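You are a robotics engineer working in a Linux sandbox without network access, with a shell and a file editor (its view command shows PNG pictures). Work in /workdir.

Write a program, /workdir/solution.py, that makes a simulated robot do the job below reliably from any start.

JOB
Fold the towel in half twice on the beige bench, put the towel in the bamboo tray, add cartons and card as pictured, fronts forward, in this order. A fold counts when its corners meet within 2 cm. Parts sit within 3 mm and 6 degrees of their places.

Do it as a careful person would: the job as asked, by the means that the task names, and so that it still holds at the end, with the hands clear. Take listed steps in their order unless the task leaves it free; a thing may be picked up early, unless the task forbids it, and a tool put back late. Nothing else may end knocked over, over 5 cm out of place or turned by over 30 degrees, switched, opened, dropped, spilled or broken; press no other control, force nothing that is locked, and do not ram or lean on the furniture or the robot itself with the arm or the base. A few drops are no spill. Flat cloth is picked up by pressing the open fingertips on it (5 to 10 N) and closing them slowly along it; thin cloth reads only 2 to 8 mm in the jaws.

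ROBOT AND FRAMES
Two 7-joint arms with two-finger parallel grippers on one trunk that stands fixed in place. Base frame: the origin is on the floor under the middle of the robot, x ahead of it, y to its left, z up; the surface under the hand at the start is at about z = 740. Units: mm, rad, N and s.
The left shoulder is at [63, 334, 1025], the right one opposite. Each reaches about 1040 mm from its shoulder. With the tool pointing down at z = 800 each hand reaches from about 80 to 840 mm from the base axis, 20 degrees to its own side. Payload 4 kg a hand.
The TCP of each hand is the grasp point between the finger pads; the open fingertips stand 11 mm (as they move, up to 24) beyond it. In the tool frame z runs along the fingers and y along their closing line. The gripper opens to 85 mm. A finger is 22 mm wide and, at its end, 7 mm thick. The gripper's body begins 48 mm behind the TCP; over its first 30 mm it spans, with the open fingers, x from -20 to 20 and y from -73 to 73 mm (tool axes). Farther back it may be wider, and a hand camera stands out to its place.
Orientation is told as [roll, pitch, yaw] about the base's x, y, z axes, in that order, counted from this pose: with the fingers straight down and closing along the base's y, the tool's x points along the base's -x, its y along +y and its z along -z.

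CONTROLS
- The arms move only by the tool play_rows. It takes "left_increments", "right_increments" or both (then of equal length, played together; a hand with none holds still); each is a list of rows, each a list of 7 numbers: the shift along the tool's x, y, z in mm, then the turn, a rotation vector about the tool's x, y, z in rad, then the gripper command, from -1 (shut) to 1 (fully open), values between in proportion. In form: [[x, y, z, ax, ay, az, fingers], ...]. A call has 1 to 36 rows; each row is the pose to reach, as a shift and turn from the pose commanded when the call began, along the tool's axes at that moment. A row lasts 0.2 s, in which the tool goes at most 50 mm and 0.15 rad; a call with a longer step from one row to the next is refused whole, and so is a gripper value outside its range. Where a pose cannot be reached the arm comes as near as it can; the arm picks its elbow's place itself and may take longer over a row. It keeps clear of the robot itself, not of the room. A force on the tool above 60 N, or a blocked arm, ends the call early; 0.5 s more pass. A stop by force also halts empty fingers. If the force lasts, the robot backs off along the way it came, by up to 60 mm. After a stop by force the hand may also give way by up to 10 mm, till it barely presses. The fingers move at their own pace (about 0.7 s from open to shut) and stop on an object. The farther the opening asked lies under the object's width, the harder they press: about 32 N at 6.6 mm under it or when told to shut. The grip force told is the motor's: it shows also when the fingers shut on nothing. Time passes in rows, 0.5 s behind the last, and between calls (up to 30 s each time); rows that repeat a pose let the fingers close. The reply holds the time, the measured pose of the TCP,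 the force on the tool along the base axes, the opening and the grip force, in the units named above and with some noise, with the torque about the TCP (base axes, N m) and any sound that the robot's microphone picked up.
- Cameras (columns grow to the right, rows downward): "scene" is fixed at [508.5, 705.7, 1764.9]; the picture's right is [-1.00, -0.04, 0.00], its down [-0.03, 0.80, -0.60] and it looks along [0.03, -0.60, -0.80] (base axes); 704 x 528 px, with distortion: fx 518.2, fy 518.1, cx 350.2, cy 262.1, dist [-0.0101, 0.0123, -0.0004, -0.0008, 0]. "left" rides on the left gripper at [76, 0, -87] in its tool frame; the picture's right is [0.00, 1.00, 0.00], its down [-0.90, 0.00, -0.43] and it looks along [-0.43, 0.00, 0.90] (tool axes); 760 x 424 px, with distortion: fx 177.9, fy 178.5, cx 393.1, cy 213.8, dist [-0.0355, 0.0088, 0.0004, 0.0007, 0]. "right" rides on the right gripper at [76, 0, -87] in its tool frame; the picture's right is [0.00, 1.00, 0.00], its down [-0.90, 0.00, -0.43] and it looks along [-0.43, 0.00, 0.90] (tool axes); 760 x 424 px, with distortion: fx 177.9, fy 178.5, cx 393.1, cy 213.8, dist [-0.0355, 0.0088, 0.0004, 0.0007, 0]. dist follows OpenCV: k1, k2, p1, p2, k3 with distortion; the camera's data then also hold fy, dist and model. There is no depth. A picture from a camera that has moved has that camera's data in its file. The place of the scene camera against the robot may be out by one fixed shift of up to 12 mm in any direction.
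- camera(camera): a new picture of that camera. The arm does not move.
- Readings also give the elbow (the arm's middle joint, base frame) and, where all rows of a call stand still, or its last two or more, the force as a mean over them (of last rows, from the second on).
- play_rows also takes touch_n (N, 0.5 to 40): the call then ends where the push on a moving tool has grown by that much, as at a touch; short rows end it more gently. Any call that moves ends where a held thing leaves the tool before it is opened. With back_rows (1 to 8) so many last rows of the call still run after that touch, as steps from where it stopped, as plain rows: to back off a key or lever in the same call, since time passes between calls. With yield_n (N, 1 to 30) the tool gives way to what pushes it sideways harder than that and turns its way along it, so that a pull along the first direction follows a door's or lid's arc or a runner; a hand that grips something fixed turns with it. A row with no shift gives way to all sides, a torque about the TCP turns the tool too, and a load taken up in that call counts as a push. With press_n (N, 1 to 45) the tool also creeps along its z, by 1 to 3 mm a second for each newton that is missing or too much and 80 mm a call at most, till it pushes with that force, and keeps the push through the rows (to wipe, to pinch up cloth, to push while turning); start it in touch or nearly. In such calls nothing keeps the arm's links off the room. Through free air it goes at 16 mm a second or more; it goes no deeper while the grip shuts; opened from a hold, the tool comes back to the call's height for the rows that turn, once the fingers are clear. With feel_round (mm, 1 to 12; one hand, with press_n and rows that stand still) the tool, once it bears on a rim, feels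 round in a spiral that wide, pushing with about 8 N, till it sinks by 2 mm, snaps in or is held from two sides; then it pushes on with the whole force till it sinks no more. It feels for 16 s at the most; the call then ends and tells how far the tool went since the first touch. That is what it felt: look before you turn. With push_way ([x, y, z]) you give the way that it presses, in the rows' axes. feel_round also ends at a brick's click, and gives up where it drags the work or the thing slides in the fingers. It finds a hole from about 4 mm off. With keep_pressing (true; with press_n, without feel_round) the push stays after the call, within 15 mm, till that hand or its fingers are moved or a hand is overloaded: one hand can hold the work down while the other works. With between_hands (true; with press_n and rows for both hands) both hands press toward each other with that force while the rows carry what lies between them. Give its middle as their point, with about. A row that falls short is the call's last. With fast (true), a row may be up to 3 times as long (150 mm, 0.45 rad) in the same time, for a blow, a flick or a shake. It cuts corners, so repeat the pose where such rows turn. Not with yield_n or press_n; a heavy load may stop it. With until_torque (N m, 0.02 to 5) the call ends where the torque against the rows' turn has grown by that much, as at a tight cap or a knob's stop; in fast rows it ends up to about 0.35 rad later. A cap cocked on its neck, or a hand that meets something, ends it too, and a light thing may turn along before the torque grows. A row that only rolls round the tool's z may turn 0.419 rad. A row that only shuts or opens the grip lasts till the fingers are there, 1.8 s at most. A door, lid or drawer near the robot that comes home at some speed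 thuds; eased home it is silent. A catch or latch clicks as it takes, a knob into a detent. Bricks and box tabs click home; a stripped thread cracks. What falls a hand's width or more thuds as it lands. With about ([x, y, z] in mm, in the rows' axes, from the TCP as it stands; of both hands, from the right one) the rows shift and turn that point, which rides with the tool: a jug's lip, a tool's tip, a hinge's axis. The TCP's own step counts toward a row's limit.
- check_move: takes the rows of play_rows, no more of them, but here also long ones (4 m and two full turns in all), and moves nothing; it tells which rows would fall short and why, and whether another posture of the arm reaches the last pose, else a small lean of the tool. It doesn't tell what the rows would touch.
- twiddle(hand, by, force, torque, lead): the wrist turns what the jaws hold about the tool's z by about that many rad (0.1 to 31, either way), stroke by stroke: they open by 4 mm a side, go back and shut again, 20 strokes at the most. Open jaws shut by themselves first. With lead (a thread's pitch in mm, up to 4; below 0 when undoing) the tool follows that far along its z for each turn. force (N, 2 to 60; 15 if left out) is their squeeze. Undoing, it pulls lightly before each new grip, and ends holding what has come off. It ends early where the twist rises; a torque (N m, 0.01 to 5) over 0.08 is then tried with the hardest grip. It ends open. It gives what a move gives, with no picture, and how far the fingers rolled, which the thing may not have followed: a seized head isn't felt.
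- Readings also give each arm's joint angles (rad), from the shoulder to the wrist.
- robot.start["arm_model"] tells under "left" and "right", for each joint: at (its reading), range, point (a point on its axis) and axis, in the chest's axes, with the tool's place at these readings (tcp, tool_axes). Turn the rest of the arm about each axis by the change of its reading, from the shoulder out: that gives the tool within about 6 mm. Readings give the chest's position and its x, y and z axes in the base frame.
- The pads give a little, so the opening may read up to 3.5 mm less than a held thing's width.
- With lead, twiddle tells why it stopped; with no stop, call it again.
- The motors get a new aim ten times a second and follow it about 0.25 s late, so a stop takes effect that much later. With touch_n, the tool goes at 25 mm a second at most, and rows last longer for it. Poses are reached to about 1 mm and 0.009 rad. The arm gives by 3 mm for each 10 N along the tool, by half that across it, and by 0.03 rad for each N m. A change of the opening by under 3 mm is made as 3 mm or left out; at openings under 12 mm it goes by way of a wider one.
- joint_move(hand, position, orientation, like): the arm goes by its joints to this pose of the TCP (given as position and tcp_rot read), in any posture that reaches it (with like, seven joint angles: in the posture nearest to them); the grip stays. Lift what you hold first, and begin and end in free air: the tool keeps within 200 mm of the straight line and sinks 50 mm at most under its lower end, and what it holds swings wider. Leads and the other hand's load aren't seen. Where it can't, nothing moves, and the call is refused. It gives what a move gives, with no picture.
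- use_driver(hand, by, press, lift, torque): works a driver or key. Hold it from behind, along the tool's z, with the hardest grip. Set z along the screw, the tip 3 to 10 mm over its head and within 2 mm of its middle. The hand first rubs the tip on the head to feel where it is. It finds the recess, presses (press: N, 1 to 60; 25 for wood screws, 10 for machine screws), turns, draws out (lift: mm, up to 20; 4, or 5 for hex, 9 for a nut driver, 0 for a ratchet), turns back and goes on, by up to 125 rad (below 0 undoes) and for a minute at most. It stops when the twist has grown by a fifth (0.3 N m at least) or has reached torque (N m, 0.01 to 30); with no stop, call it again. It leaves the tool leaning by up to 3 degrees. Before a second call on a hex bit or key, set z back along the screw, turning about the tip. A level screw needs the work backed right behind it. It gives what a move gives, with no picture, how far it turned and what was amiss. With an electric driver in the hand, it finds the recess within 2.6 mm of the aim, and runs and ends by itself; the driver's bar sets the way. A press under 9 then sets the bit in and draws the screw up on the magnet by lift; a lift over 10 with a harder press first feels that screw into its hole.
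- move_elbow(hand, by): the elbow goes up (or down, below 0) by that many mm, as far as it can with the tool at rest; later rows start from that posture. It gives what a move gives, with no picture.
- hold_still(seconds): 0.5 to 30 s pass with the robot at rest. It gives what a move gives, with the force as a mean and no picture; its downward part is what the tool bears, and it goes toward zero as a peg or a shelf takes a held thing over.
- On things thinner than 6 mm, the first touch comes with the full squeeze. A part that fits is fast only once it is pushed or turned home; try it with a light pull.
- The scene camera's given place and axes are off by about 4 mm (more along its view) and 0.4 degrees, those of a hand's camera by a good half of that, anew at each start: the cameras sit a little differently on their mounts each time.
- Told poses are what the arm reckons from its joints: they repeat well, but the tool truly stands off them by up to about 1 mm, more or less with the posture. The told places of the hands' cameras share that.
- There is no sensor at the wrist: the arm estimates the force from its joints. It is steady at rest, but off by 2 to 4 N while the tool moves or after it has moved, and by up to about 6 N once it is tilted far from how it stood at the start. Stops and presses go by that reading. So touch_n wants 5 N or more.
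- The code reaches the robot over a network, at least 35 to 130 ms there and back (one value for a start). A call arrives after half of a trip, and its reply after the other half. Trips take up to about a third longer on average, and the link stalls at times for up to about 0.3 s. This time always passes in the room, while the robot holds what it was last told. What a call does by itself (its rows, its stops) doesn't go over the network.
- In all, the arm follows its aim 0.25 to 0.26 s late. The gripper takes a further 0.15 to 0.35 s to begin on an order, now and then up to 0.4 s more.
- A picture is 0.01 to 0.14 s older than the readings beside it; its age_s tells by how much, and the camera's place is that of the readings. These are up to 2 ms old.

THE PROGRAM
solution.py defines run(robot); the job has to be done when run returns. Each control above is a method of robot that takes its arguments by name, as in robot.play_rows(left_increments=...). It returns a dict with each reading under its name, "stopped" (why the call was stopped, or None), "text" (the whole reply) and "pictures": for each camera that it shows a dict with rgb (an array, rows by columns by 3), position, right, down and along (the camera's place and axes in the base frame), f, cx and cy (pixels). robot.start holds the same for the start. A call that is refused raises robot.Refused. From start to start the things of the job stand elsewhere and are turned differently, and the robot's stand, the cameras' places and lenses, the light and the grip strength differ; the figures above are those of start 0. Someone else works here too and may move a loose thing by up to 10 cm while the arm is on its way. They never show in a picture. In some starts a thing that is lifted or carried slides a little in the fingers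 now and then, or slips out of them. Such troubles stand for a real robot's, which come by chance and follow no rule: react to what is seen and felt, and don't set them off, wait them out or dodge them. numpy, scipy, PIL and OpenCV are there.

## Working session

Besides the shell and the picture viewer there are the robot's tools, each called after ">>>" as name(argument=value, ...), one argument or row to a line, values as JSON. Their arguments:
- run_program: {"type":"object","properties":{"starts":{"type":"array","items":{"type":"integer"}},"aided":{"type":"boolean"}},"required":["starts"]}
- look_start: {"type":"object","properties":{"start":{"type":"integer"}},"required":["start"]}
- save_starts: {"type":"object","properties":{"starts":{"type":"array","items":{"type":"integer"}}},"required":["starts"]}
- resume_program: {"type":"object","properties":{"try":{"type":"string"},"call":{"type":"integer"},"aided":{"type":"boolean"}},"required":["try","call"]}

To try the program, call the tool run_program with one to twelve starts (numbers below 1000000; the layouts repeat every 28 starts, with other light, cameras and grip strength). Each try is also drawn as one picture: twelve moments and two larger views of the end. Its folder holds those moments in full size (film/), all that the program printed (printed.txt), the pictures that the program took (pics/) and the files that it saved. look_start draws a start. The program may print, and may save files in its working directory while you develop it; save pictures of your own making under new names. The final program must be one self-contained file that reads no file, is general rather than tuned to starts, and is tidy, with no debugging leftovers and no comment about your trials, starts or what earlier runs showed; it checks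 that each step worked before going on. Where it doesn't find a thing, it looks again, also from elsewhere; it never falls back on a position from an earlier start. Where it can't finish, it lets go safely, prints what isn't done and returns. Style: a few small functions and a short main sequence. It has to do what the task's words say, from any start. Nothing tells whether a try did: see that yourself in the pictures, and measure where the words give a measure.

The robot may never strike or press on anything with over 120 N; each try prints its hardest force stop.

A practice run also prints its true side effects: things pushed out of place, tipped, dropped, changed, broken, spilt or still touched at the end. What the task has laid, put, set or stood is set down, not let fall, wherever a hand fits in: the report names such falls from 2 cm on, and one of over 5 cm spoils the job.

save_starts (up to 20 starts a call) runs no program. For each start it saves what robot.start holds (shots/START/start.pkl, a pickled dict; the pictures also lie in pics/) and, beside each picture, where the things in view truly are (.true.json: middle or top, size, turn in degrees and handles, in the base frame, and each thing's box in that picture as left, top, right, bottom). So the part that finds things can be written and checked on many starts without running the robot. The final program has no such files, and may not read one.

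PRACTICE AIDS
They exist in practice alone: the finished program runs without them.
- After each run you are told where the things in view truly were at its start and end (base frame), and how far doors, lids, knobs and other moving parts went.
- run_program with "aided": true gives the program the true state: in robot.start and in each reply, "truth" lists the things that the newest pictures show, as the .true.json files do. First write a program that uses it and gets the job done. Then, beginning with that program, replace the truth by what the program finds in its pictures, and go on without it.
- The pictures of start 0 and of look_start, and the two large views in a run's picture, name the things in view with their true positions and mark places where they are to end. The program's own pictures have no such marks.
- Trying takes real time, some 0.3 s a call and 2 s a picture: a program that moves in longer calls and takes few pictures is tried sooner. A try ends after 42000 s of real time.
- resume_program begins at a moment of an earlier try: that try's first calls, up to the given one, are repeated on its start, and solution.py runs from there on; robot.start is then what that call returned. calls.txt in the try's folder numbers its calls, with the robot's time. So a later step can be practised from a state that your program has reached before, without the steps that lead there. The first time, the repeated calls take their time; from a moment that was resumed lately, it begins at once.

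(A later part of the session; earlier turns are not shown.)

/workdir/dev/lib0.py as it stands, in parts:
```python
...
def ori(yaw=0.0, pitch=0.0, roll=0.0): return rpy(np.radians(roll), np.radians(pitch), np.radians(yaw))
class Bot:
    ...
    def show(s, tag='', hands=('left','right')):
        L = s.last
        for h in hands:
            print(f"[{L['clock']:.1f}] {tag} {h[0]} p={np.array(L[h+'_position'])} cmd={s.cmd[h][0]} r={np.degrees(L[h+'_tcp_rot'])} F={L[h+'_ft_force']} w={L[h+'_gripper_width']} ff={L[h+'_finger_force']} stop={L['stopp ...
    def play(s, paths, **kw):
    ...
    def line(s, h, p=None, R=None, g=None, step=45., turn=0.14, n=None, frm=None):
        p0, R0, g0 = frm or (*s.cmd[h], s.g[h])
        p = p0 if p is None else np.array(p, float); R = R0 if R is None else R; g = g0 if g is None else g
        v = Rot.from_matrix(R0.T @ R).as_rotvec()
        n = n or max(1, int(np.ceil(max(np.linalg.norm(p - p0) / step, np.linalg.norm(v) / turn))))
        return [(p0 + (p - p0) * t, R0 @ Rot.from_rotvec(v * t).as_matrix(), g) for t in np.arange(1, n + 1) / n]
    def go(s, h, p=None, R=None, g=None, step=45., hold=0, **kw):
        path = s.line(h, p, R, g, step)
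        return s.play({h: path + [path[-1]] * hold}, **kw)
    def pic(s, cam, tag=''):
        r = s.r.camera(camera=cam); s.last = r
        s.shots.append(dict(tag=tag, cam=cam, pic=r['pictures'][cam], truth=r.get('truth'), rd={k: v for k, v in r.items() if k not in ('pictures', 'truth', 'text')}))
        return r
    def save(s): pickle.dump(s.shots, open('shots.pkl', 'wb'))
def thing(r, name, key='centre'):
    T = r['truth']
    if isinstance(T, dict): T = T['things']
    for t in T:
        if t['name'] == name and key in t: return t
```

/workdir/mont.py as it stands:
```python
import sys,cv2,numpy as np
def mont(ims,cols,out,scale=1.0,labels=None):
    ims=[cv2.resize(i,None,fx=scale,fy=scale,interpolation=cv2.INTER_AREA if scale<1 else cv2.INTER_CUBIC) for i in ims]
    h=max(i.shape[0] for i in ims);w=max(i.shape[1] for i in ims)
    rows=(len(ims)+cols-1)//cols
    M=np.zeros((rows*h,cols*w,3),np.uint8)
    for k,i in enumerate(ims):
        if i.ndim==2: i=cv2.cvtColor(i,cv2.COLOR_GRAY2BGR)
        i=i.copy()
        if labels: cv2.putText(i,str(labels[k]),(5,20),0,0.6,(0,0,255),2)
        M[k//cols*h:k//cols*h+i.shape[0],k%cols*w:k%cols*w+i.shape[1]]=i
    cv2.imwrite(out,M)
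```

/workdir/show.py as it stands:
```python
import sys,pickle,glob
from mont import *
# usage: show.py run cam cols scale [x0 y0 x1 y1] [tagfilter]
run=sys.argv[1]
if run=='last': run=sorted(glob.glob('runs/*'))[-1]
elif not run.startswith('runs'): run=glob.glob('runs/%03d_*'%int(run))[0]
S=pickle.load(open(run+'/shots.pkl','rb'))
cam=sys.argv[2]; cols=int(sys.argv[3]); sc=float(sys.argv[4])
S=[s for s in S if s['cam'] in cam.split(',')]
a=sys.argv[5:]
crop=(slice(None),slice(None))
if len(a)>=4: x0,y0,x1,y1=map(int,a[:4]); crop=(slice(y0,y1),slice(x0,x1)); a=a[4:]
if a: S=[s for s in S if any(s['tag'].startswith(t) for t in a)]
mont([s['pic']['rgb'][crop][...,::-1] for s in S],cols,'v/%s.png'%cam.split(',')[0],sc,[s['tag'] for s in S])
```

View /workdir/v/scene.png

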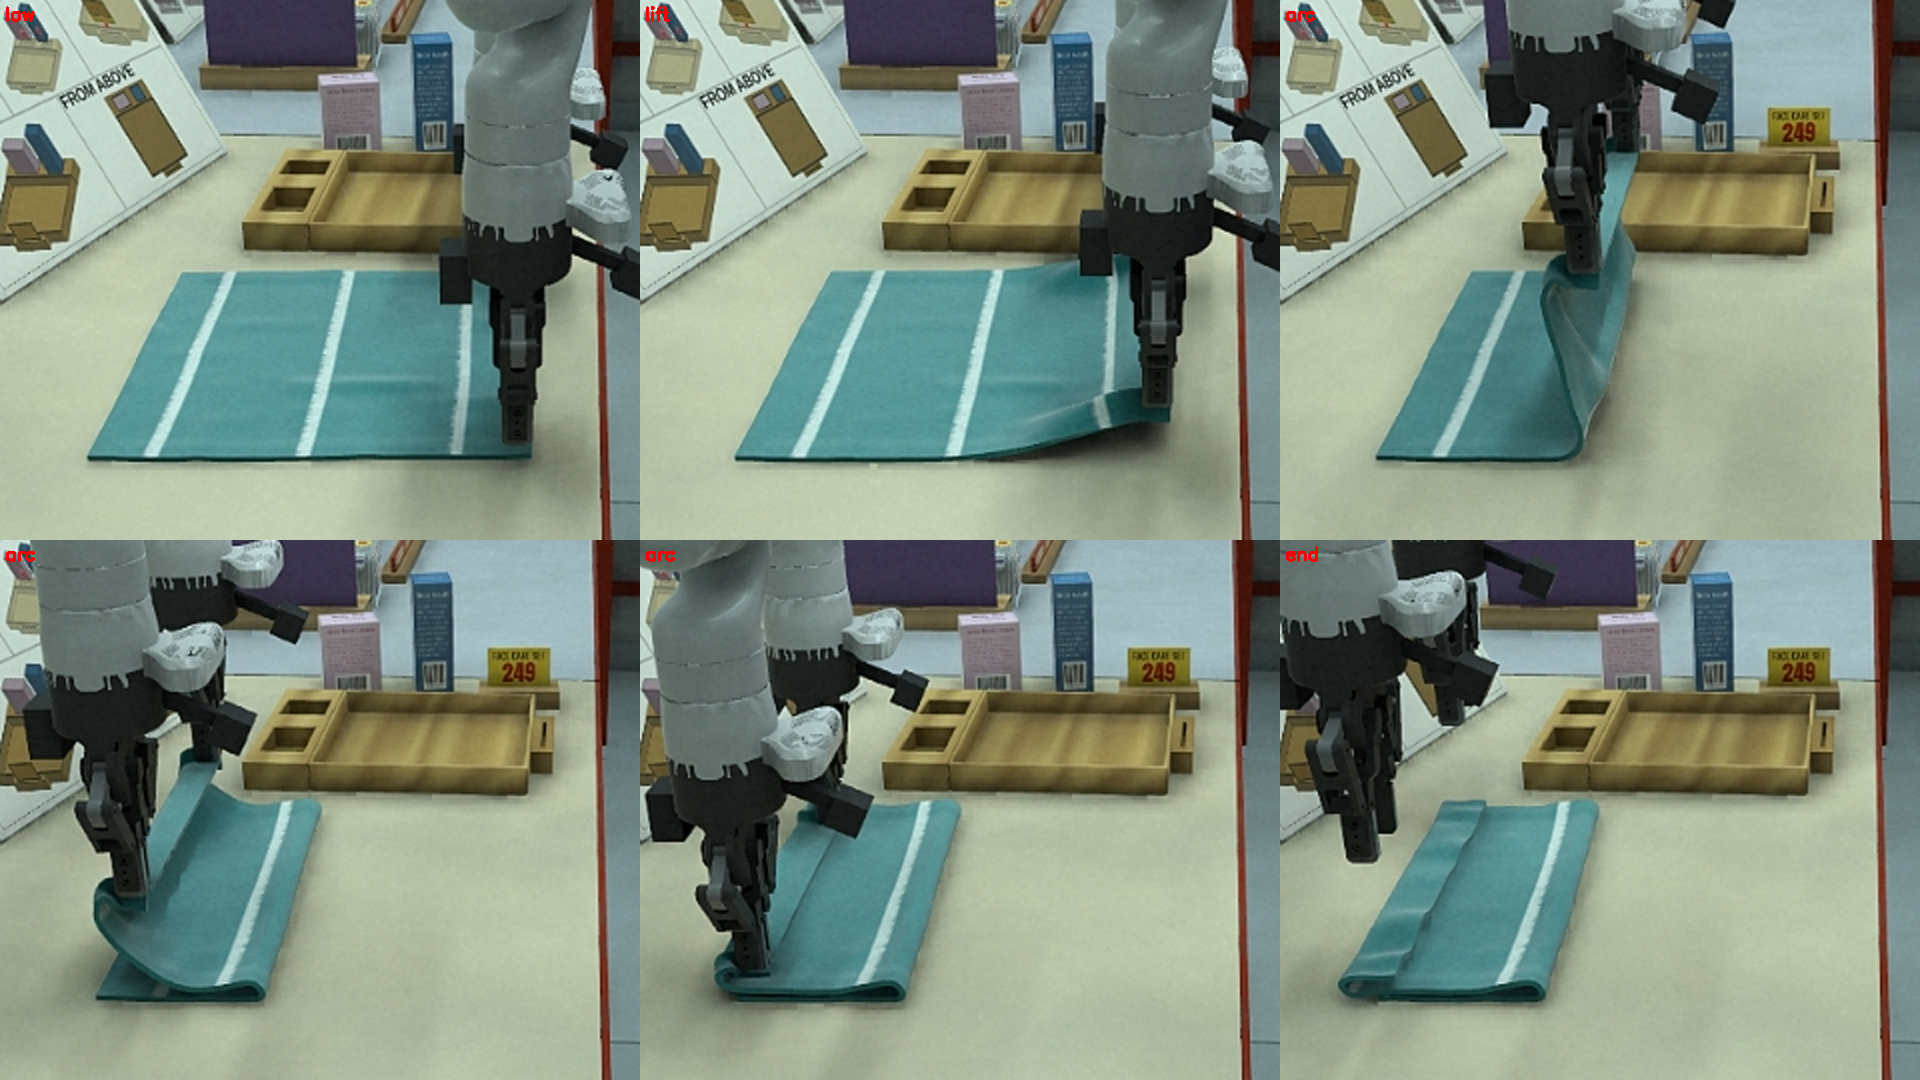

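View /workdir/v/left.png

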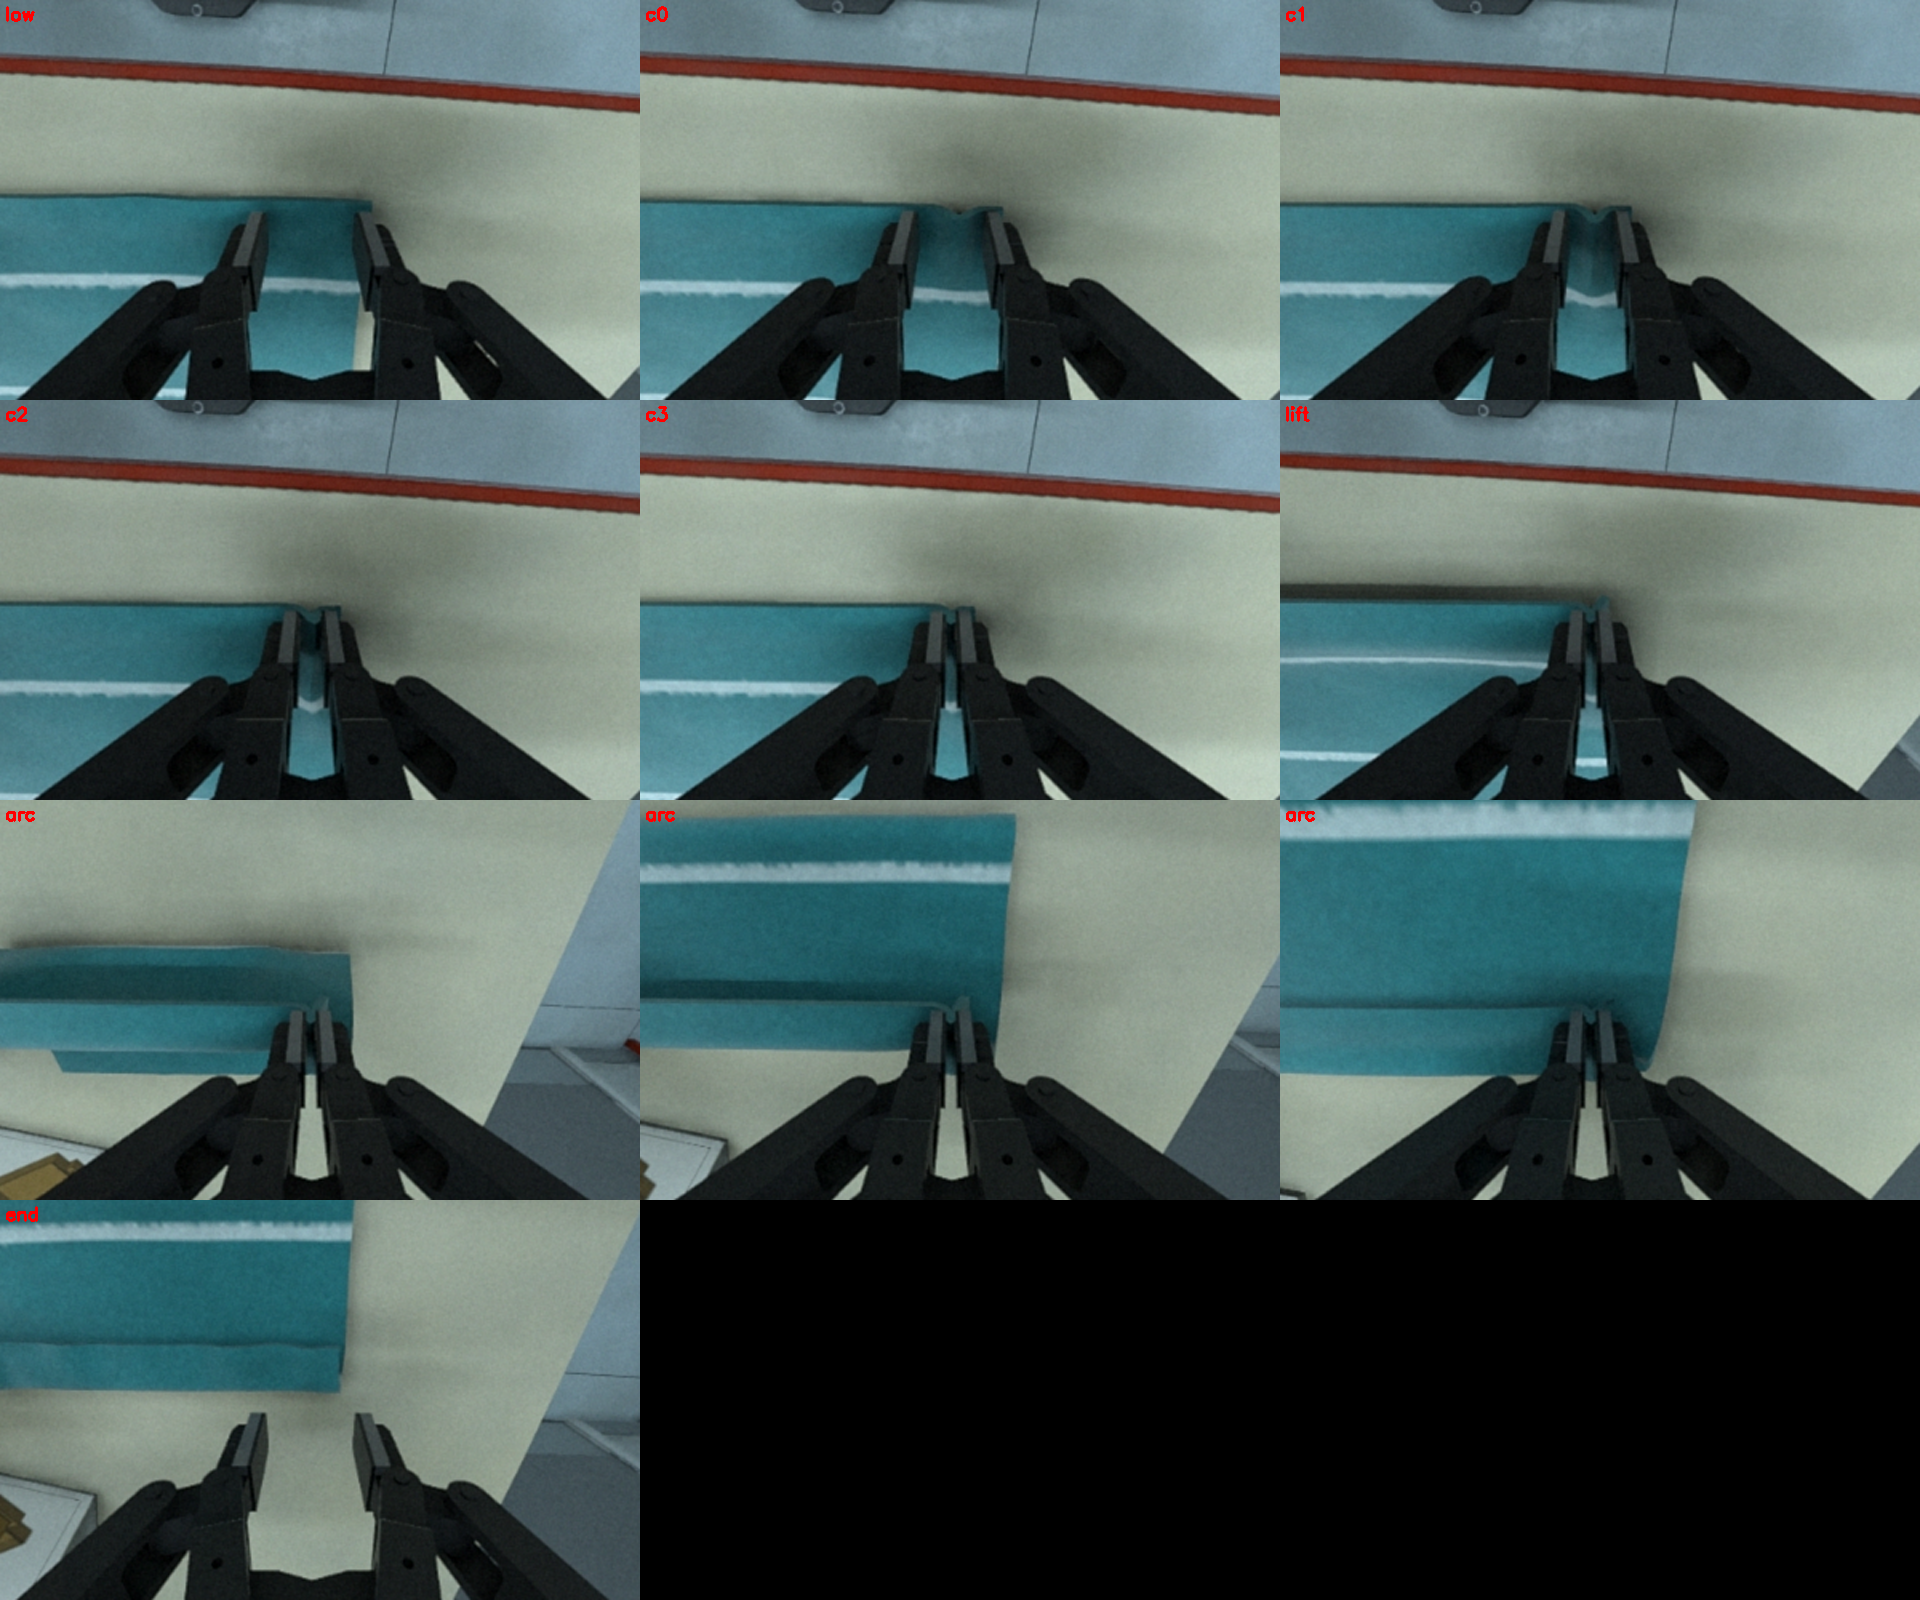

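```bash
cd /workdir; cat >> dev/lib0.py <<'E'
import os
def variant(n):
    for k in range(n):
        try:
            os.close(os.open('/tmp/variant_%d' % k, os.O_CREAT | os.O_EXCL)); return k
        except FileExistsError: pass
    return 0
def at(p, z): return np.array([p[0], p[1], z], float)
def corners(r): return np.array(thing(r, 'towel')['own_corners'])
def turn(axis, deg, R): return Rot.from_rotvec(np.array(axis) * np.radians(deg)).as_matrix() @ R
H = ('left', 'right')
E
cat > dev/e3.py <<'E'
def pinch(b,P,R,W,z,F=7):
    b.play({h:b.line(h,at(P[h],z),R[h],W) for h in P}); 
    b.play({h:b.line(h,n=8) for h in P},press_n=F); b.show('press',P)
    n=int(W/3.3)
    b.play({h:[(*b.cmd[h],g) for g in list(np.linspace(W,0,n+1)[1:])+[0,0]] for h in P},press_n=F); b.show('close',P)
def run(robot):
    t00=time.time()
    b = Bot(robot); S = robot.start
    print(os.getcwd(), variant(4))
    C = np.array(thing(S,'towel')['corners']); c = C.mean(0)
    NL,NR,FR,FL = [C[np.argmax((C-c)[:,:2]@d)] for d in ([-1,1],[-1,-1],[1,-1],[1,1])]
    u = (FL+FR-NL-NR); u[2]=0; u/=np.linalg.norm(u); v=np.array([-u[1],u[0],0]); yaw=np.degrees(np.arctan2(u[1],u[0]))
    W=45
    P={'left':(NL+FL)/2-v*30,'right':(NR+FR)/2+v*30}
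    R={'left':ori(yaw+90),'right':ori(yaw-90)}
    b.play({h:b.line(h,at(P[h],900),R[h],W) for h in H}); b.show('above')
    pinch(b,P,R,W,772)
    b.pic('scene','pinch')
    b.play({h:b.line(h,at(P[h],930),step=20) for h in H}); b.show('lift')
    b.pic('scene','lift'); print(corners(b.last))
    b.play({h:b.line(h,at(P[h]+u*60,930),step=20) for h in H}); b.show('lift')
    path={h:[] for h in H}
    for k,(s,z,t) in enumerate([(20,900,0),(-40,850,10),(-110,785,30)]):
        b.play({h:b.line(h,at(P[h]+u*s,z),turn(v,-t,R[h]),step=10) for h in H}); b.show('lay')
        b.pic('scene','lay'); print(corners(b.last))
    b.play({h:b.line(h,g=30,n=4) for h in H}); b.show('open')
    b.pic('scene','open')
    b.play({h:b.line(h,b.cmd[h][0]+[0,0,100]-u*60,step=20) for h in H}); b.show('up')
    b.pic('scene','end'); print(corners(b.last)); print(thing(b.last,'towel'))
    b.go('right',[450,-334,1000],ori(-45))
    T=thing(b.last,'towel'); C=np.array(T['corners']); c=C.mean(0)
    h='left'
    b.go(h,at(c,900),ori(yaw),60); b.pic('left','fold1')
    pinch(b,{h:c},{h:ori(yaw)},60,780)
    b.pic('scene','pinch2'); b.pic('left','pinch2')
    b.go(h,at(c,930),step=20); b.show('lift'); b.pic('scene','lift2'); b.pic('left','lift2');print(corners(b.last))
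    for k,(s,z,t) in enumerate([(-60,930,0),(-20,900,0),(40,850,10),(110,790,30)]):
        b.go(h,at(c+v*s,z),turn(u,-t,ori(yaw)),step=10); b.show('lay',[h])
        b.pic('scene','lay2'); print(corners(b.last))
    b.play({h:b.line(h,g=40,n=4)}); b.show('open')
    b.go(h,b.cmd[h][0]+[0,0,100]+v*60,step=20)
    b.pic('scene','end2'); print(corners(b.last)); print(thing(b.last,'towel'))
    b.save(); print(time.time()-t00)
E
cat dev/lib0.py dev/e3.py > solution.py
```

```text
(no output)
```

>>> run_program(
  starts=[18],
  aided=true,
)

```text
start 18: the program ran to its end; ended at 48 s after 40 calls; force stops 0; side effects: none; picture: runs/006_start18/film.png
truly, at the start (base frame, mm): towel middle [516.0, 166.0, 743.0], its own corners [[350.0, 314.0, 745.0], [367.0, 0.0, 743.0], [684.0, 20.0, 743.0], [666.0, 332.0, 743.0]], 100% lying open; beige bench top [715.0, 70.0, 740.0], turned -90.0 degrees; bamboo tray top [473.0, -152.0, 745.0], turned -90.0 degrees; price card middle [388.0, -304.0, 776.0], turned -175.0 degrees; small cream carton middle [583.0, -331.0, 785.0], turned 16.0 degrees; large wash carton middle [489.0, -342.0, 807.0], turned 11.0 degrees; bamboo tray middle [494.0, -152.0, 755.0], turned -90.0 degrees; price card rest middle [388.0, -304.0, 751.0], turned -175.0 degrees; header card middle [715.0, -589.0, 841.0], turned 0.0 degrees; leaflet middle [869.0, -140.0, 873.0], turned -104.0 degrees; card rest middle [715.0, -610.0, 755.0], turned 0.0 degrees
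truly, at the end (base frame, mm): towel middle [486.0, 158.0, 750.0], its own corners [[500.0, 317.0, 748.0], [538.0, 2.0, 743.0], [564.0, 2.0, 746.0], [505.0, 312.0, 743.0]], 43% lying open; beige bench top [715.0, 70.0, 740.0], turned -90.0 degrees; bamboo tray top [473.0, -152.0, 745.0], turned -90.0 degrees; price card middle [388.0, -304.0, 776.0], turned -175.0 degrees; small cream carton middle [583.0, -331.0, 785.0], turned 16.0 degrees; large wash carton middle [489.0, -342.0, 807.0], turned 11.0 degrees; price card rest middle [388.0, -304.0, 751.0], turned -175.0 degrees; bamboo tray middle [494.0, -152.0, 755.0], turned -90.0 degrees; header card middle [715.0, -589.0, 841.0], turned 0.0 degrees; card rest middle [715.0, -610.0, 755.0], turned 0.0 degrees
 29.76 885.  ] r=[ 25.5   -0.29 -86.92] F=[-0.7, 1.1, -0.2] w=30.4 ff=0.2 stop=None
[[500. 317. 748.]
 [538.   2. 743.]
 [564.   2. 746.]
 [505. 312. 743.]]
{'name': 'towel', 'centre': [486.0, 158.0, 750.0], 'corners': [[415.0, 312.0, 768.0], [414.0, 1.0, 754.0], [564.0, 2.0, 746.0], [529.0, 316.0, 750.0]], 'top_z': 768.0, 'own_corners': [[500.0, 317.0, 748.0], [538.0, 2.0, 743.0], [564.0, 2.0, 746.0], [505.0, 312.0, 743.0]], 'lies_open': 0.43}
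[36.2] press l p=[402.7 258.4 874.1] cmd=[402.7 258.4 874.1] r=[-19.54  -2.18  77.23] F=[-0.2, 0.0, 0.2] w=60.2 ff=0.1 stop=None
[37.8] close l p=[404.  257.4 868.1] cmd=[404.  257.4 868.1] r=[-19.48  -2.18  77.06] F=[0.6, 0.9, 0.3] w=47.4 ff=0.1 stop=None
[39.8] lift l p=[408.1 250.2 871.6] cmd=[480.5  157.75 930.  ] r=[-19.88  -2.35  77.18] F=[0.1, 0.3, -1.0] w=0.0 ff=24.5 stop=None
[39.8] lift r p=[ 477.9 -332.9 1009.1] cmd=[ 450. -334. 1000.] r=[ -3.27   2.58 -45.21] F=[0.7, -0.2, 1.6] w=30.4 ff=0.0 stop=None
[[500. 317. 748.]
 [538.   2. 743.]
 [564.   2. 746.]
 [505. 312. 743.]]
[40.6] lay l p=[407.4 250.  871.7] cmd=[484.1   97.86 930.  ] r=[-19.71  -2.81  76.66] F=[-0.3, 0.9, 0.8] w=0.0 ff=25.3 stop=None
[[500. 317. 748.]
 [538.   2. 743.]
 [564.   2. 746.]
 [505. 312. 743.]]
[42.4] lay l p=[380.6 258.3 830.2] cmd=[481.7  137.79 900.  ] r=[-19.71  -2.86  76.72] F=[0.2, 0.9, 0.2] w=0.0 ff=24.7 stop=None
[[500. 317. 748.]
 [538.   2. 743.]
 [564.   2. 746.]
 [505. 312. 743.]]
[43.2] lay l p=[378.2 258.9 825.1] cmd=[478.1  197.68 850.  ] r=[-20.4   -2.58  76.78] F=[-0.2, -0.5, 0.5] w=0.0 ff=25.0 stop=None
[[500. 317. 748.]
 [538.   2. 743.]
 [564.   2. 746.]
 [505. 312. 743.]]
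[44.0] lay l p=[378.2 258.8 825.2] cmd=[473.91 267.55 790.  ] r=[-20.4   -2.58  76.78] F=[-0.2, -0.6, 0.4] w=0.0 ff=24.7 stop=None
[[500. 317. 748.]
 [538.   2. 743.]
 [564.   2. 746.]
 [505. 312. 743.]]
[45.8] open l p=[378.2 258.8 825.2] cmd=[473.91 267.55 790.  ] r=[-20.4   -2.58  76.78] F=[-0.1, -0.5, 0.4] w=40.0 ff=0.1 stop=None
[45.8] open r p=[ 477.9 -332.9 1009.1] cmd=[ 450. -334. 1000.] r=[ -3.27   2.58 -45.21] F=[0.9, -0.3, 1.2] w=30.4 ff=0.0 stop=None
[[500. 317. 748.]
 [538.   2. 743.]
 [564.   2. 746.]
 [505. 312. 743.]]
{'name': 'towel', 'centre': [486.0, 158.0, 750.0], 'corners': [[415.0, 312.0, 768.0], [414.0, 1.0, 754.0], [564.0, 2.0, 746.0], [529.0, 316.0, 750.0]], 'top_z': 768.0, 'own_corners': [[500.0, 317.0, 748.0], [538.0, 2.0, 743.0], [564.0, 2.0, 746.0], [505.0, 312.0, 743.0]], 'lies_open': 0.43}
270.6793234348297
```

```bash
cd /workdir; ls /tmp/variant*; cat $(ls -d runs/* | tail -1)/printed.txt | head -70; python3 show.py last scene 4 1.5 100 130 420 400
```

```text
/tmp/variant_0
/workdir/runs/006_start18 0
[3.1] above l p=[509.4 294.  899.8] cmd=[509.8  293.05 900.  ] r=[ 0.29  0.   93.62] F=[0.5, -0.7, 0.5] w=45.1 ff=0.1 stop=None
[3.1] above r p=[524.7  39.9 900.3] cmd=[523.7   39.95 900.  ] r=[  0.11   0.11 -86.8 ] F=[0.2, -0.4, 2.5] w=45.1 ff=0.1 stop=None
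[6.4] press l p=[510.  293.3 765.2] cmd=[510.  293.3 765.2] r=[ 0.    0.   93.51] F=[-1.6, -0.6, 7.2] w=45.4 ff=0.5 stop=None
[6.4] press r p=[524.5  40.2 765.3] cmd=[524.5  40.2 765.3] r=[  0.11   0.23 -86.57] F=[-1.3, -0.9, 6.7] w=45.4 ff=0.1 stop=None
[10.7] close l p=[510.4 292.6 767.4] cmd=[510.4 292.6 767.4] r=[-0.4   0.17 93.56] F=[-0.9, -0.4, 8.1] w=5.1 ff=19.8 stop=None
[10.7] close r p=[524.9  41.3 767.7] cmd=[524.9  41.3 767.7] r=[  0.4    0.11 -86.4 ] F=[-0.4, -0.7, 7.1] w=4.8 ff=30.2 stop=None
[13.1] lift l p=[510.6 293.3 927.4] cmd=[509.8  293.05 930.  ] r=[-0.17  0.11 93.68] F=[0.2, 0.0, -0.8] w=4.8 ff=18.9 stop=None
[13.1] lift r p=[523.8  38.7 926.5] cmd=[523.7   39.95 930.  ] r=[  0.11   0.   -86.52] F=[-0.4, -0.5, 1.1] w=4.5 ff=30.9 stop=None
[[483. 318. 763.]
 [504.   2. 766.]
 [516.  -2. 768.]
 [514. 317. 759.]]
[14.5] lift l p=[570.8 296.7 926.1] cmd=[569.69 296.65 930.  ] r=[-0.11  0.11 93.68] F=[-0.1, -0.5, -0.1] w=4.8 ff=17.9 stop=None
[14.5] lift r p=[583.7  42.3 925.1] cmd=[583.59  43.54 930.  ] r=[  0.11   0.   -86.4 ] F=[0.3, -0.2, 2.6] w=4.5 ff=30.5 stop=None
[16.1] lay l p=[529.6 294.1 896.4] cmd=[529.76 294.25 900.  ] r=[ 0.4  -0.4  93.16] F=[0.0, -0.5, -0.3] w=4.8 ff=18.1 stop=None
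[16.1] lay r p=[543.4  39.3 896.7] cmd=[543.67  41.14 900.  ] r=[ -0.17  -0.11 -86.92] F=[0.9, -0.4, 0.5] w=4.5 ff=30.8 stop=None
[[528. 321. 747.]
 [545.   5. 743.]
 [568.   1. 744.]
 [535. 316. 743.]]
[18.3] lay l p=[469.3 291.1 847.1] cmd=[469.87 290.66 850.  ] r=[-9.4   0.   93.28] F=[-0.6, -0.7, -0.1] w=4.8 ff=18.3 stop=None
[18.3] lay r p=[483.3  35.6 847. ] cmd=[483.77  37.55 850.  ] r=[  9.51   0.   -86.92] F=[0.8, -0.5, -0.3] w=4.5 ff=30.5 stop=None
[[521. 320. 749.]
 [541.   3. 743.]
 [570.   1. 743.]
 [526. 315. 743.]]
[20.5] lay l p=[418.9 288.2 800.5] cmd=[400.   286.46 785.  ] r=[-23.84   0.    93.39] F=[1.0, 0.5, 0.6] w=3.8 ff=30.4 stop=None
[20.5] lay r p=[426.9  32.4 795.4] cmd=[413.9   33.35 785.  ] r=[ 25.38   0.   -86.92] F=[0.1, 0.6, 0.3] w=4.5 ff=30.7 stop=None
[[501. 317. 748.]
 [538.   2. 743.]
 [564.   2. 747.]
 [506. 312. 743.]]
[22.5] open l p=[418.9 288.2 800.4] cmd=[400.   286.46 785.  ] r=[-23.84   0.    93.39] F=[0.3, 0.3, 0.9] w=30.1 ff=0.1 stop=None
[22.5] open r p=[427.6  32.8 795.1] cmd=[413.9   33.35 785.  ] r=[ 25.9    0.   -86.92] F=[-0.6, -0.5, 0.0] w=30.4 ff=0.1 stop=None
[28.5] up l p=[369.4 284.9 906. ] cmd=[340.1  282.87 885.  ] r=[-24.01  -0.11  93.28] F=[0.5, 0.7, 0.8] w=30.1 ff=0.0 stop=None
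[28.5] up r p=[375.1  29.8 899.8] cmd=[354.01  29.76 885.  ] r=[ 25.5   -0.29 -86.92] F=[-0.7, 1.1, -0.2] w=30.4 ff=0.2 stop=None
[[500. 317. 748.]
 [538.   2. 743.]
 [564.   2. 746.]
 [505. 312. 743.]]
{'name': 'towel', 'centre': [486.0, 158.0, 750.0], 'corners': [[415.0, 312.0, 768.0], [414.0, 1.0, 754.0], [564.0, 2.0, 746.0], [529.0, 316.0, 750.0]], 'top_z': 768.0, 'own_corners': [[500.0, 317.0, 748.0], [538.0, 2.0, 743.0], [564.0, 2.0, 746.0], [505.0, 312.0, 743.0]], 'lies_open': 0.43}
[36.2] press l p=[402.7 258.4 874.1] cmd=[402.7 258.4 874.1] r=[-19.54  -2.18  77.23] F=[-0.2, 0.0, 0.2] w=60.2 ff=0.1 stop=None
[37.8] close l p=[404.  257.4 868.1] cmd=[404.  257.4 868.1] r=[-19.48  -2.18  77.06] F=[0.6, 0.9, 0.3] w=47.4 ff=0.1 stop=None
[39.8] lift l p=[408.1 250.2 871.6] cmd=[480.5  157.75 930.  ] r=[-19.88  -2.35  77.18] F=[0.1, 0.3, -1.0] w=0.0 ff=24.5 stop=None
[39.8] lift r p=[ 477.9 -332.9 1009.1] cmd=[ 450. -334. 1000.] r=[ -3.27   2.58 -45.21] F=[0.7, -0.2, 1.6] w=30.4 ff=0.0 stop=None
[[500. 317. 748.]
 [538.   2. 743.]
 [564.   2. 746.]
 [505. 312. 743.]]
[40.6] lay l p=[407.4 250.  871.7] cmd=[484.1   97.86 930.  ] r=[-19.71  -2.81  76.66] F=[-0.3, 0.9, 0.8] w=0.0 ff=25.3 stop=None
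[[500. 317. 748.]
 [538.   2. 743.]
 [564.   2. 746.]
 [505. 312. 743.]]
[42.4] lay l p=[380.6 258.3 830.2] cmd=[481.7  137.79 900.  ] r=[-19.71  -2.86  76.72] F=[0.2, 0.9, 0.2] w=0.0 ff=24.7 stop=None
[[500. 317. 748.]
 [538.   2. 743.]
 [564.   2. 746.]
 [505. 312. 743.]]
[43.2] lay l p=[378.2 258.9 825.1] cmd=[478.1  197.68 850.  ] r=[-20.4   -2.58  76.78] F=[-0.2, -0.5, 0.5] w=0.0 ff=25.0 stop=None
[[500. 317. 748.]
 [538.   2. 743.]
 [564.   2. 746.]
 [505. 312. 743.]]
[44.0] lay l p=[378.2 258.8 825.2] cmd=[473.91 267.55 790.  ] r=[-20.4   -2.58  76.78] F=[-0.2, -0.6, 0.4] w=0.0 ff=24.7 stop=None
[[500. 317. 748.]
 [538.   2. 743.]
 [564.   2. 746.]
 [505. 312. 743.]]
```

View /workdir/v/scene.png

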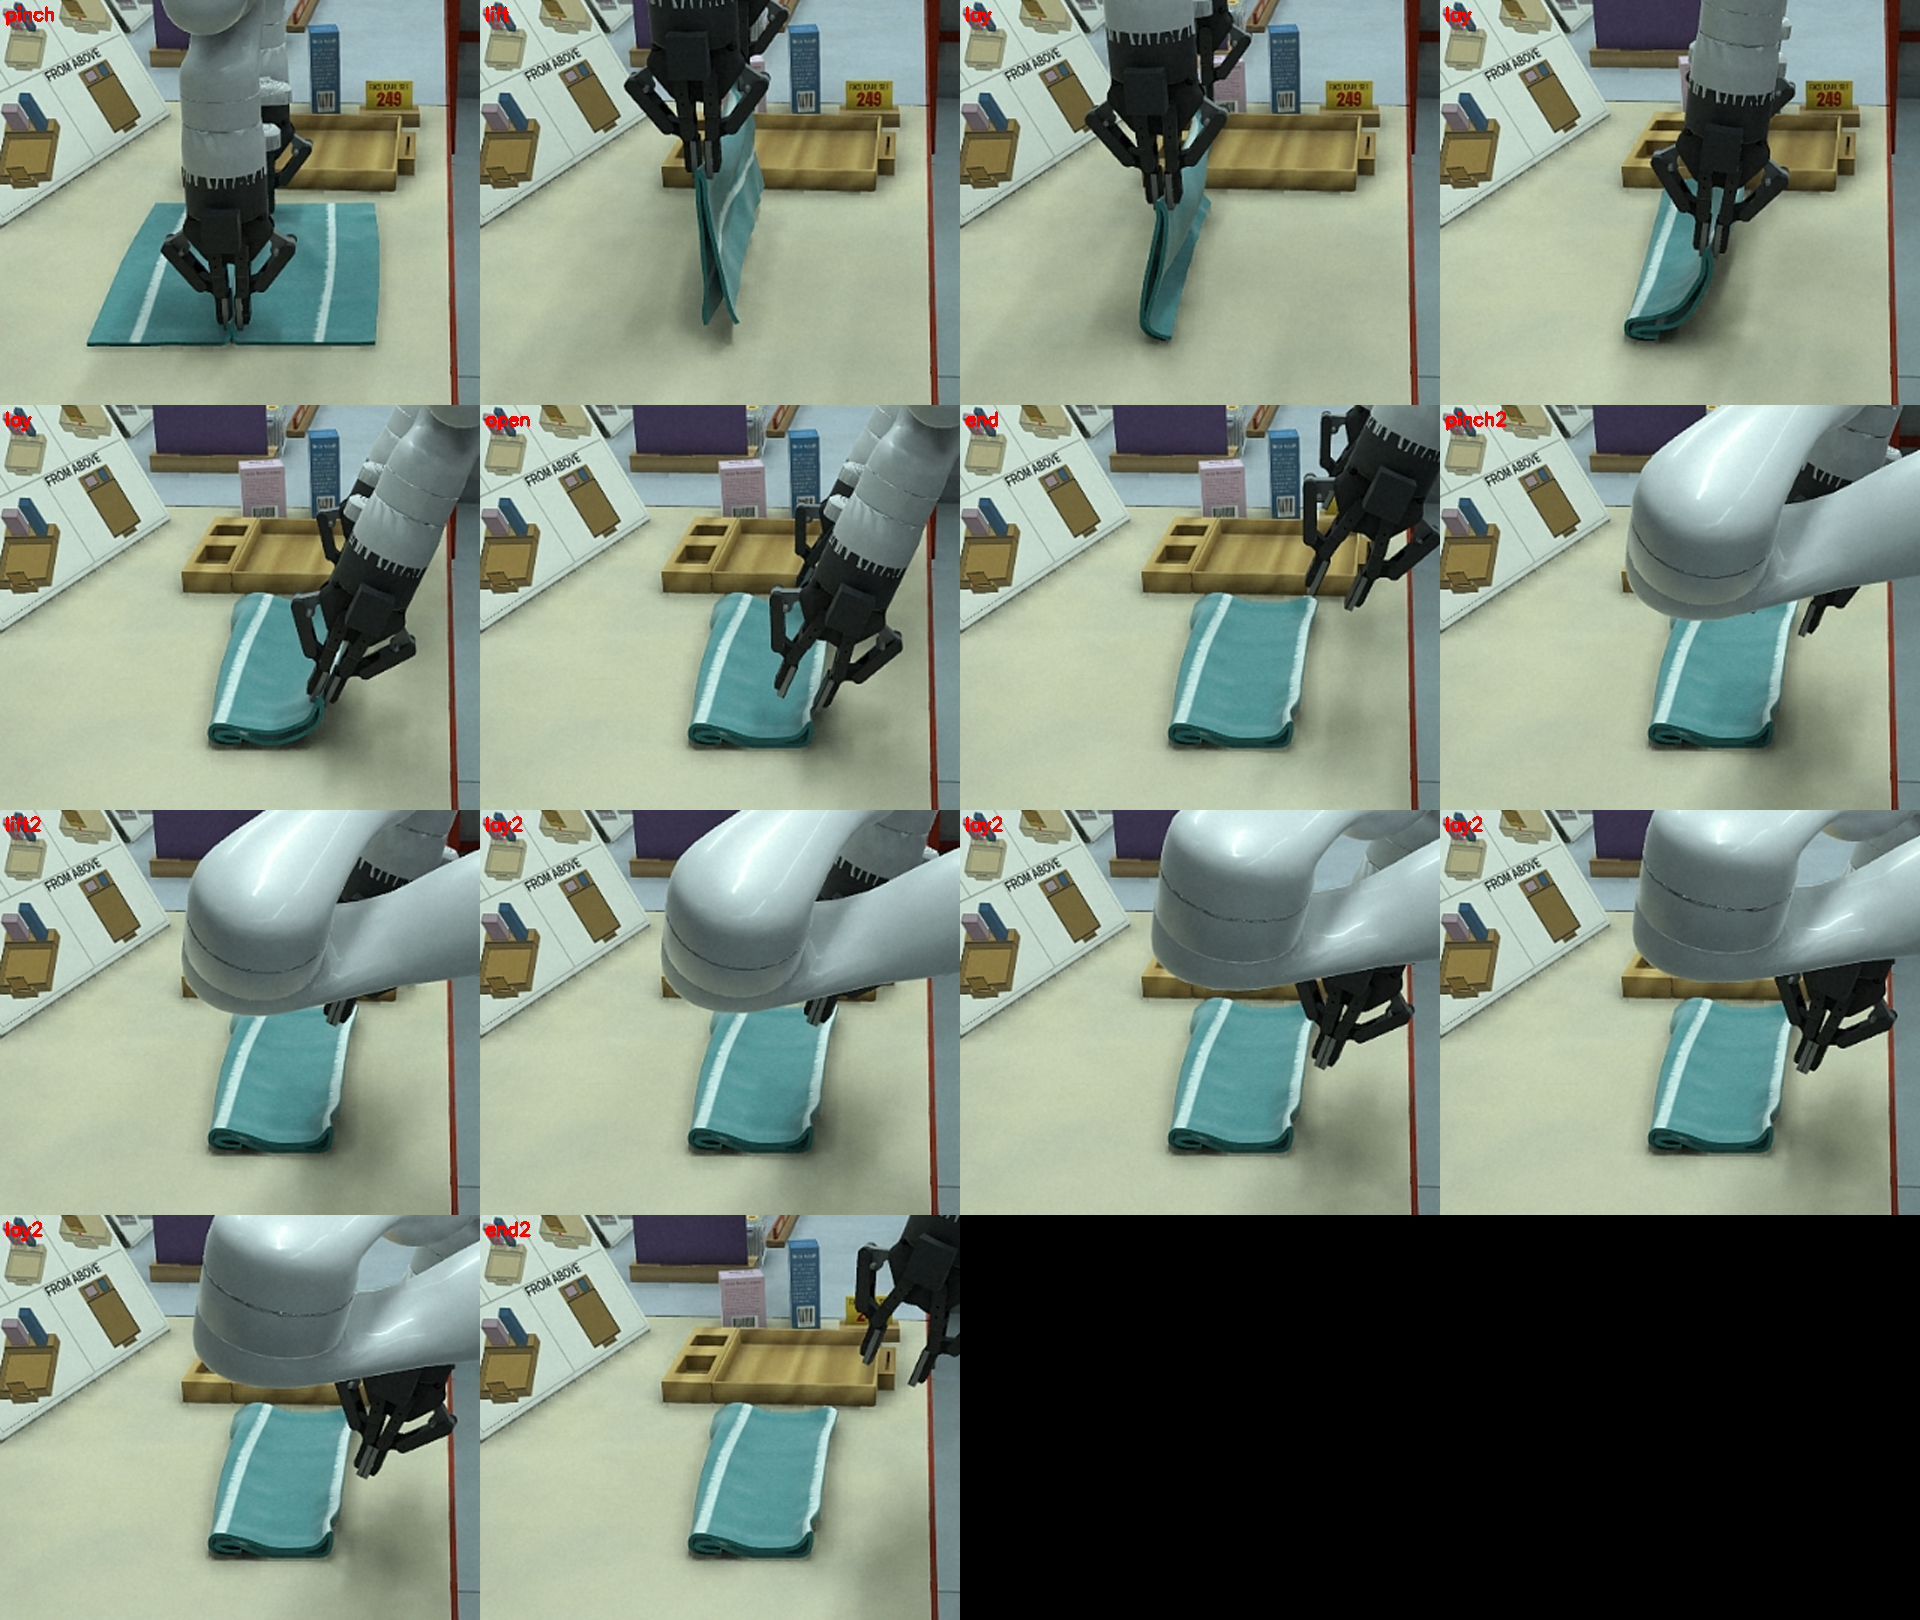

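```bash
cd /workdir; rm -f /tmp/variant_*; cat >> dev/lib0.py <<'E'
def pinch(b,P,R,W,z,F=7,shift=None):
    b.play({h:b.line(h,at(P[h],z),R[h],W) for h in P}); 
    b.play({h:b.line(h,n=6) for h in P},press_n=F); b.show('press',P)
    n=int(W/5)
    gs=list(np.linspace(W,0,n+1)[1:])+[0,0]
    b.play({h:[(b.cmd[h][0]+(shift[h]*(W-max(g,4))/2 if shift else 0),b.cmd[h][1],g) for g in gs] for h in P},press_n=F); b.show('close',P)
def frame(S):
    C = np.array(thing(S,'towel')['corners']); c = C.mean(0)
    NL,NR,FR,FL = [C[np.argmax((C-c)[:,:2]@d)] for d in ([-1,1],[-1,-1],[1,-1],[1,1])]
    u = (FL+FR-NL-NR); u[2]=0; u/=np.linalg.norm(u); v=np.array([-u[1],u[0],0]); yaw=np.degrees(np.arctan2(u[1],u[0]))
    return NL,NR,FR,FL,c,u,v,yaw
def via(b,h,pts,step=15):
    out=[]; frm=(*b.cmd[h],b.g[h])
    for p,R in pts:
        out+=b.line(h,p,R,step=step,frm=frm); frm=out[-1]
    return out
E
cat > dev/e4.py <<'E'
def run(robot):
    t00=time.time()
    b = Bot(robot); S = robot.start; V=variant(4); print('variant',V,time.ctime())
    NL,NR,FR,FL,c,u,v,yaw=frame(S)
    if V==0:
        W=45
        P={'left':(NL+FL)/2-v*30,'right':(NR+FR)/2+v*30}
        R={'left':ori(yaw+90),'right':ori(yaw-90)}
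        b.play({h:b.line(h,at(P[h],900),R[h],W) for h in H}); b.show('above')
        pinch(b,P,R,W,772)
        b.play({h:via(b,h,[(at(P[h],930),R[h]),(at(P[h]+u*150,920),turn(v,-15,R[h]))],25) for h in H}); b.show('lift')
        for k,(s,z,t) in enumerate([(70,898,15),(20,875,15),(-90,782,10)]):
            b.play({h:b.line(h,at(P[h]+u*s,z),turn(v,-t,R[h]),step=15) for h in H}); b.show('lay')
            b.pic('scene','lay'); print(corners(b.last))
        b.play({h:b.line(h,g=30,n=3) for h in H}); b.show('open')
        b.play({h:b.line(h,b.cmd[h][0]+[0,0,100]-u*20,R[h],step=30) for h in H}); b.show('up')
    else:
        W=32
        P={'left':NL-u*4-v*(W/2+8),'right':NR-u*4+v*(W/2+8)}
        R0=ori(yaw); R={h:turn(v,-0,R0) for h in H}
        b.play({h:b.line(h,at(P[h],900),R[h],W) for h in H}); b.show('above')
        sh={'left':-v,'right':v}
        pinch(b,P,R,W,772,shift=sh)
        P={h:P[h]+sh[h]*(W-4)/2 for h in H}
        b.pic('left','pinch')
        L=320
        def arc(h,t): return at(P[h]+u*L/2*(1-np.cos(t)),775+ (L/2-15)*np.sin(t))
        for t0,t1 in ((0.2,1.57),(1.57,2.95)):
            b.play({h:[(arc(h,t),turn(v,10*t/3,R0),0) for t in np.linspace(t0,t1,9)] for h in H}); b.show('arc')
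            b.pic('scene','arc'); print(corners(b.last))
        b.play({h:b.line(h,g=30,n=3) for h in H}); b.show('open')
        b.play({h:b.line(h,b.cmd[h][0]+[0,0,100],R0,step=30) for h in H}); b.show('up')
    b.pic('scene','end'); print(corners(b.last)); print(thing(b.last,'towel'))
    NL,NR,FR,FL,c,u,v,yaw=frame(b.last)
    h='left'; W=(60,85)[V]
    b.play({'right':b.line('right',[450,-334,1000],ori(-45)),h:b.line(h,at(c,900),ori(yaw),W)}); b.pic('left','fold1')
    pinch(b,{h:c},{h:ori(yaw)},W,778-(W-60)/4,(7,10)[V])
    b.pic('scene','pinch2'); b.pic('left','pinch2')
    b.go(h,at(c,930),step=25); b.show('lift'); b.pic('scene','lift2'); b.pic('left','lift2');print(corners(b.last))
    for k,(s,z,t) in enumerate([(120,925,0),(40,898,0),(-10,875,0),(-110,790,0)]):
        b.go(h,at(c+v*s,z),step=15); b.show('lay',[h])
        b.pic('scene','lay2'); print(corners(b.last))
    b.play({h:b.line(h,g=40,n=3)}); b.show('open')
    b.go(h,b.cmd[h][0]+[0,0,100]-v*20,step=30)
    b.pic('scene','end2'); print(corners(b.last)); print(thing(b.last,'towel'))
    b.save(); print(time.time()-t00)
E
cat dev/lib0.py dev/e4.py > solution.py
```

```text
(no output)
```

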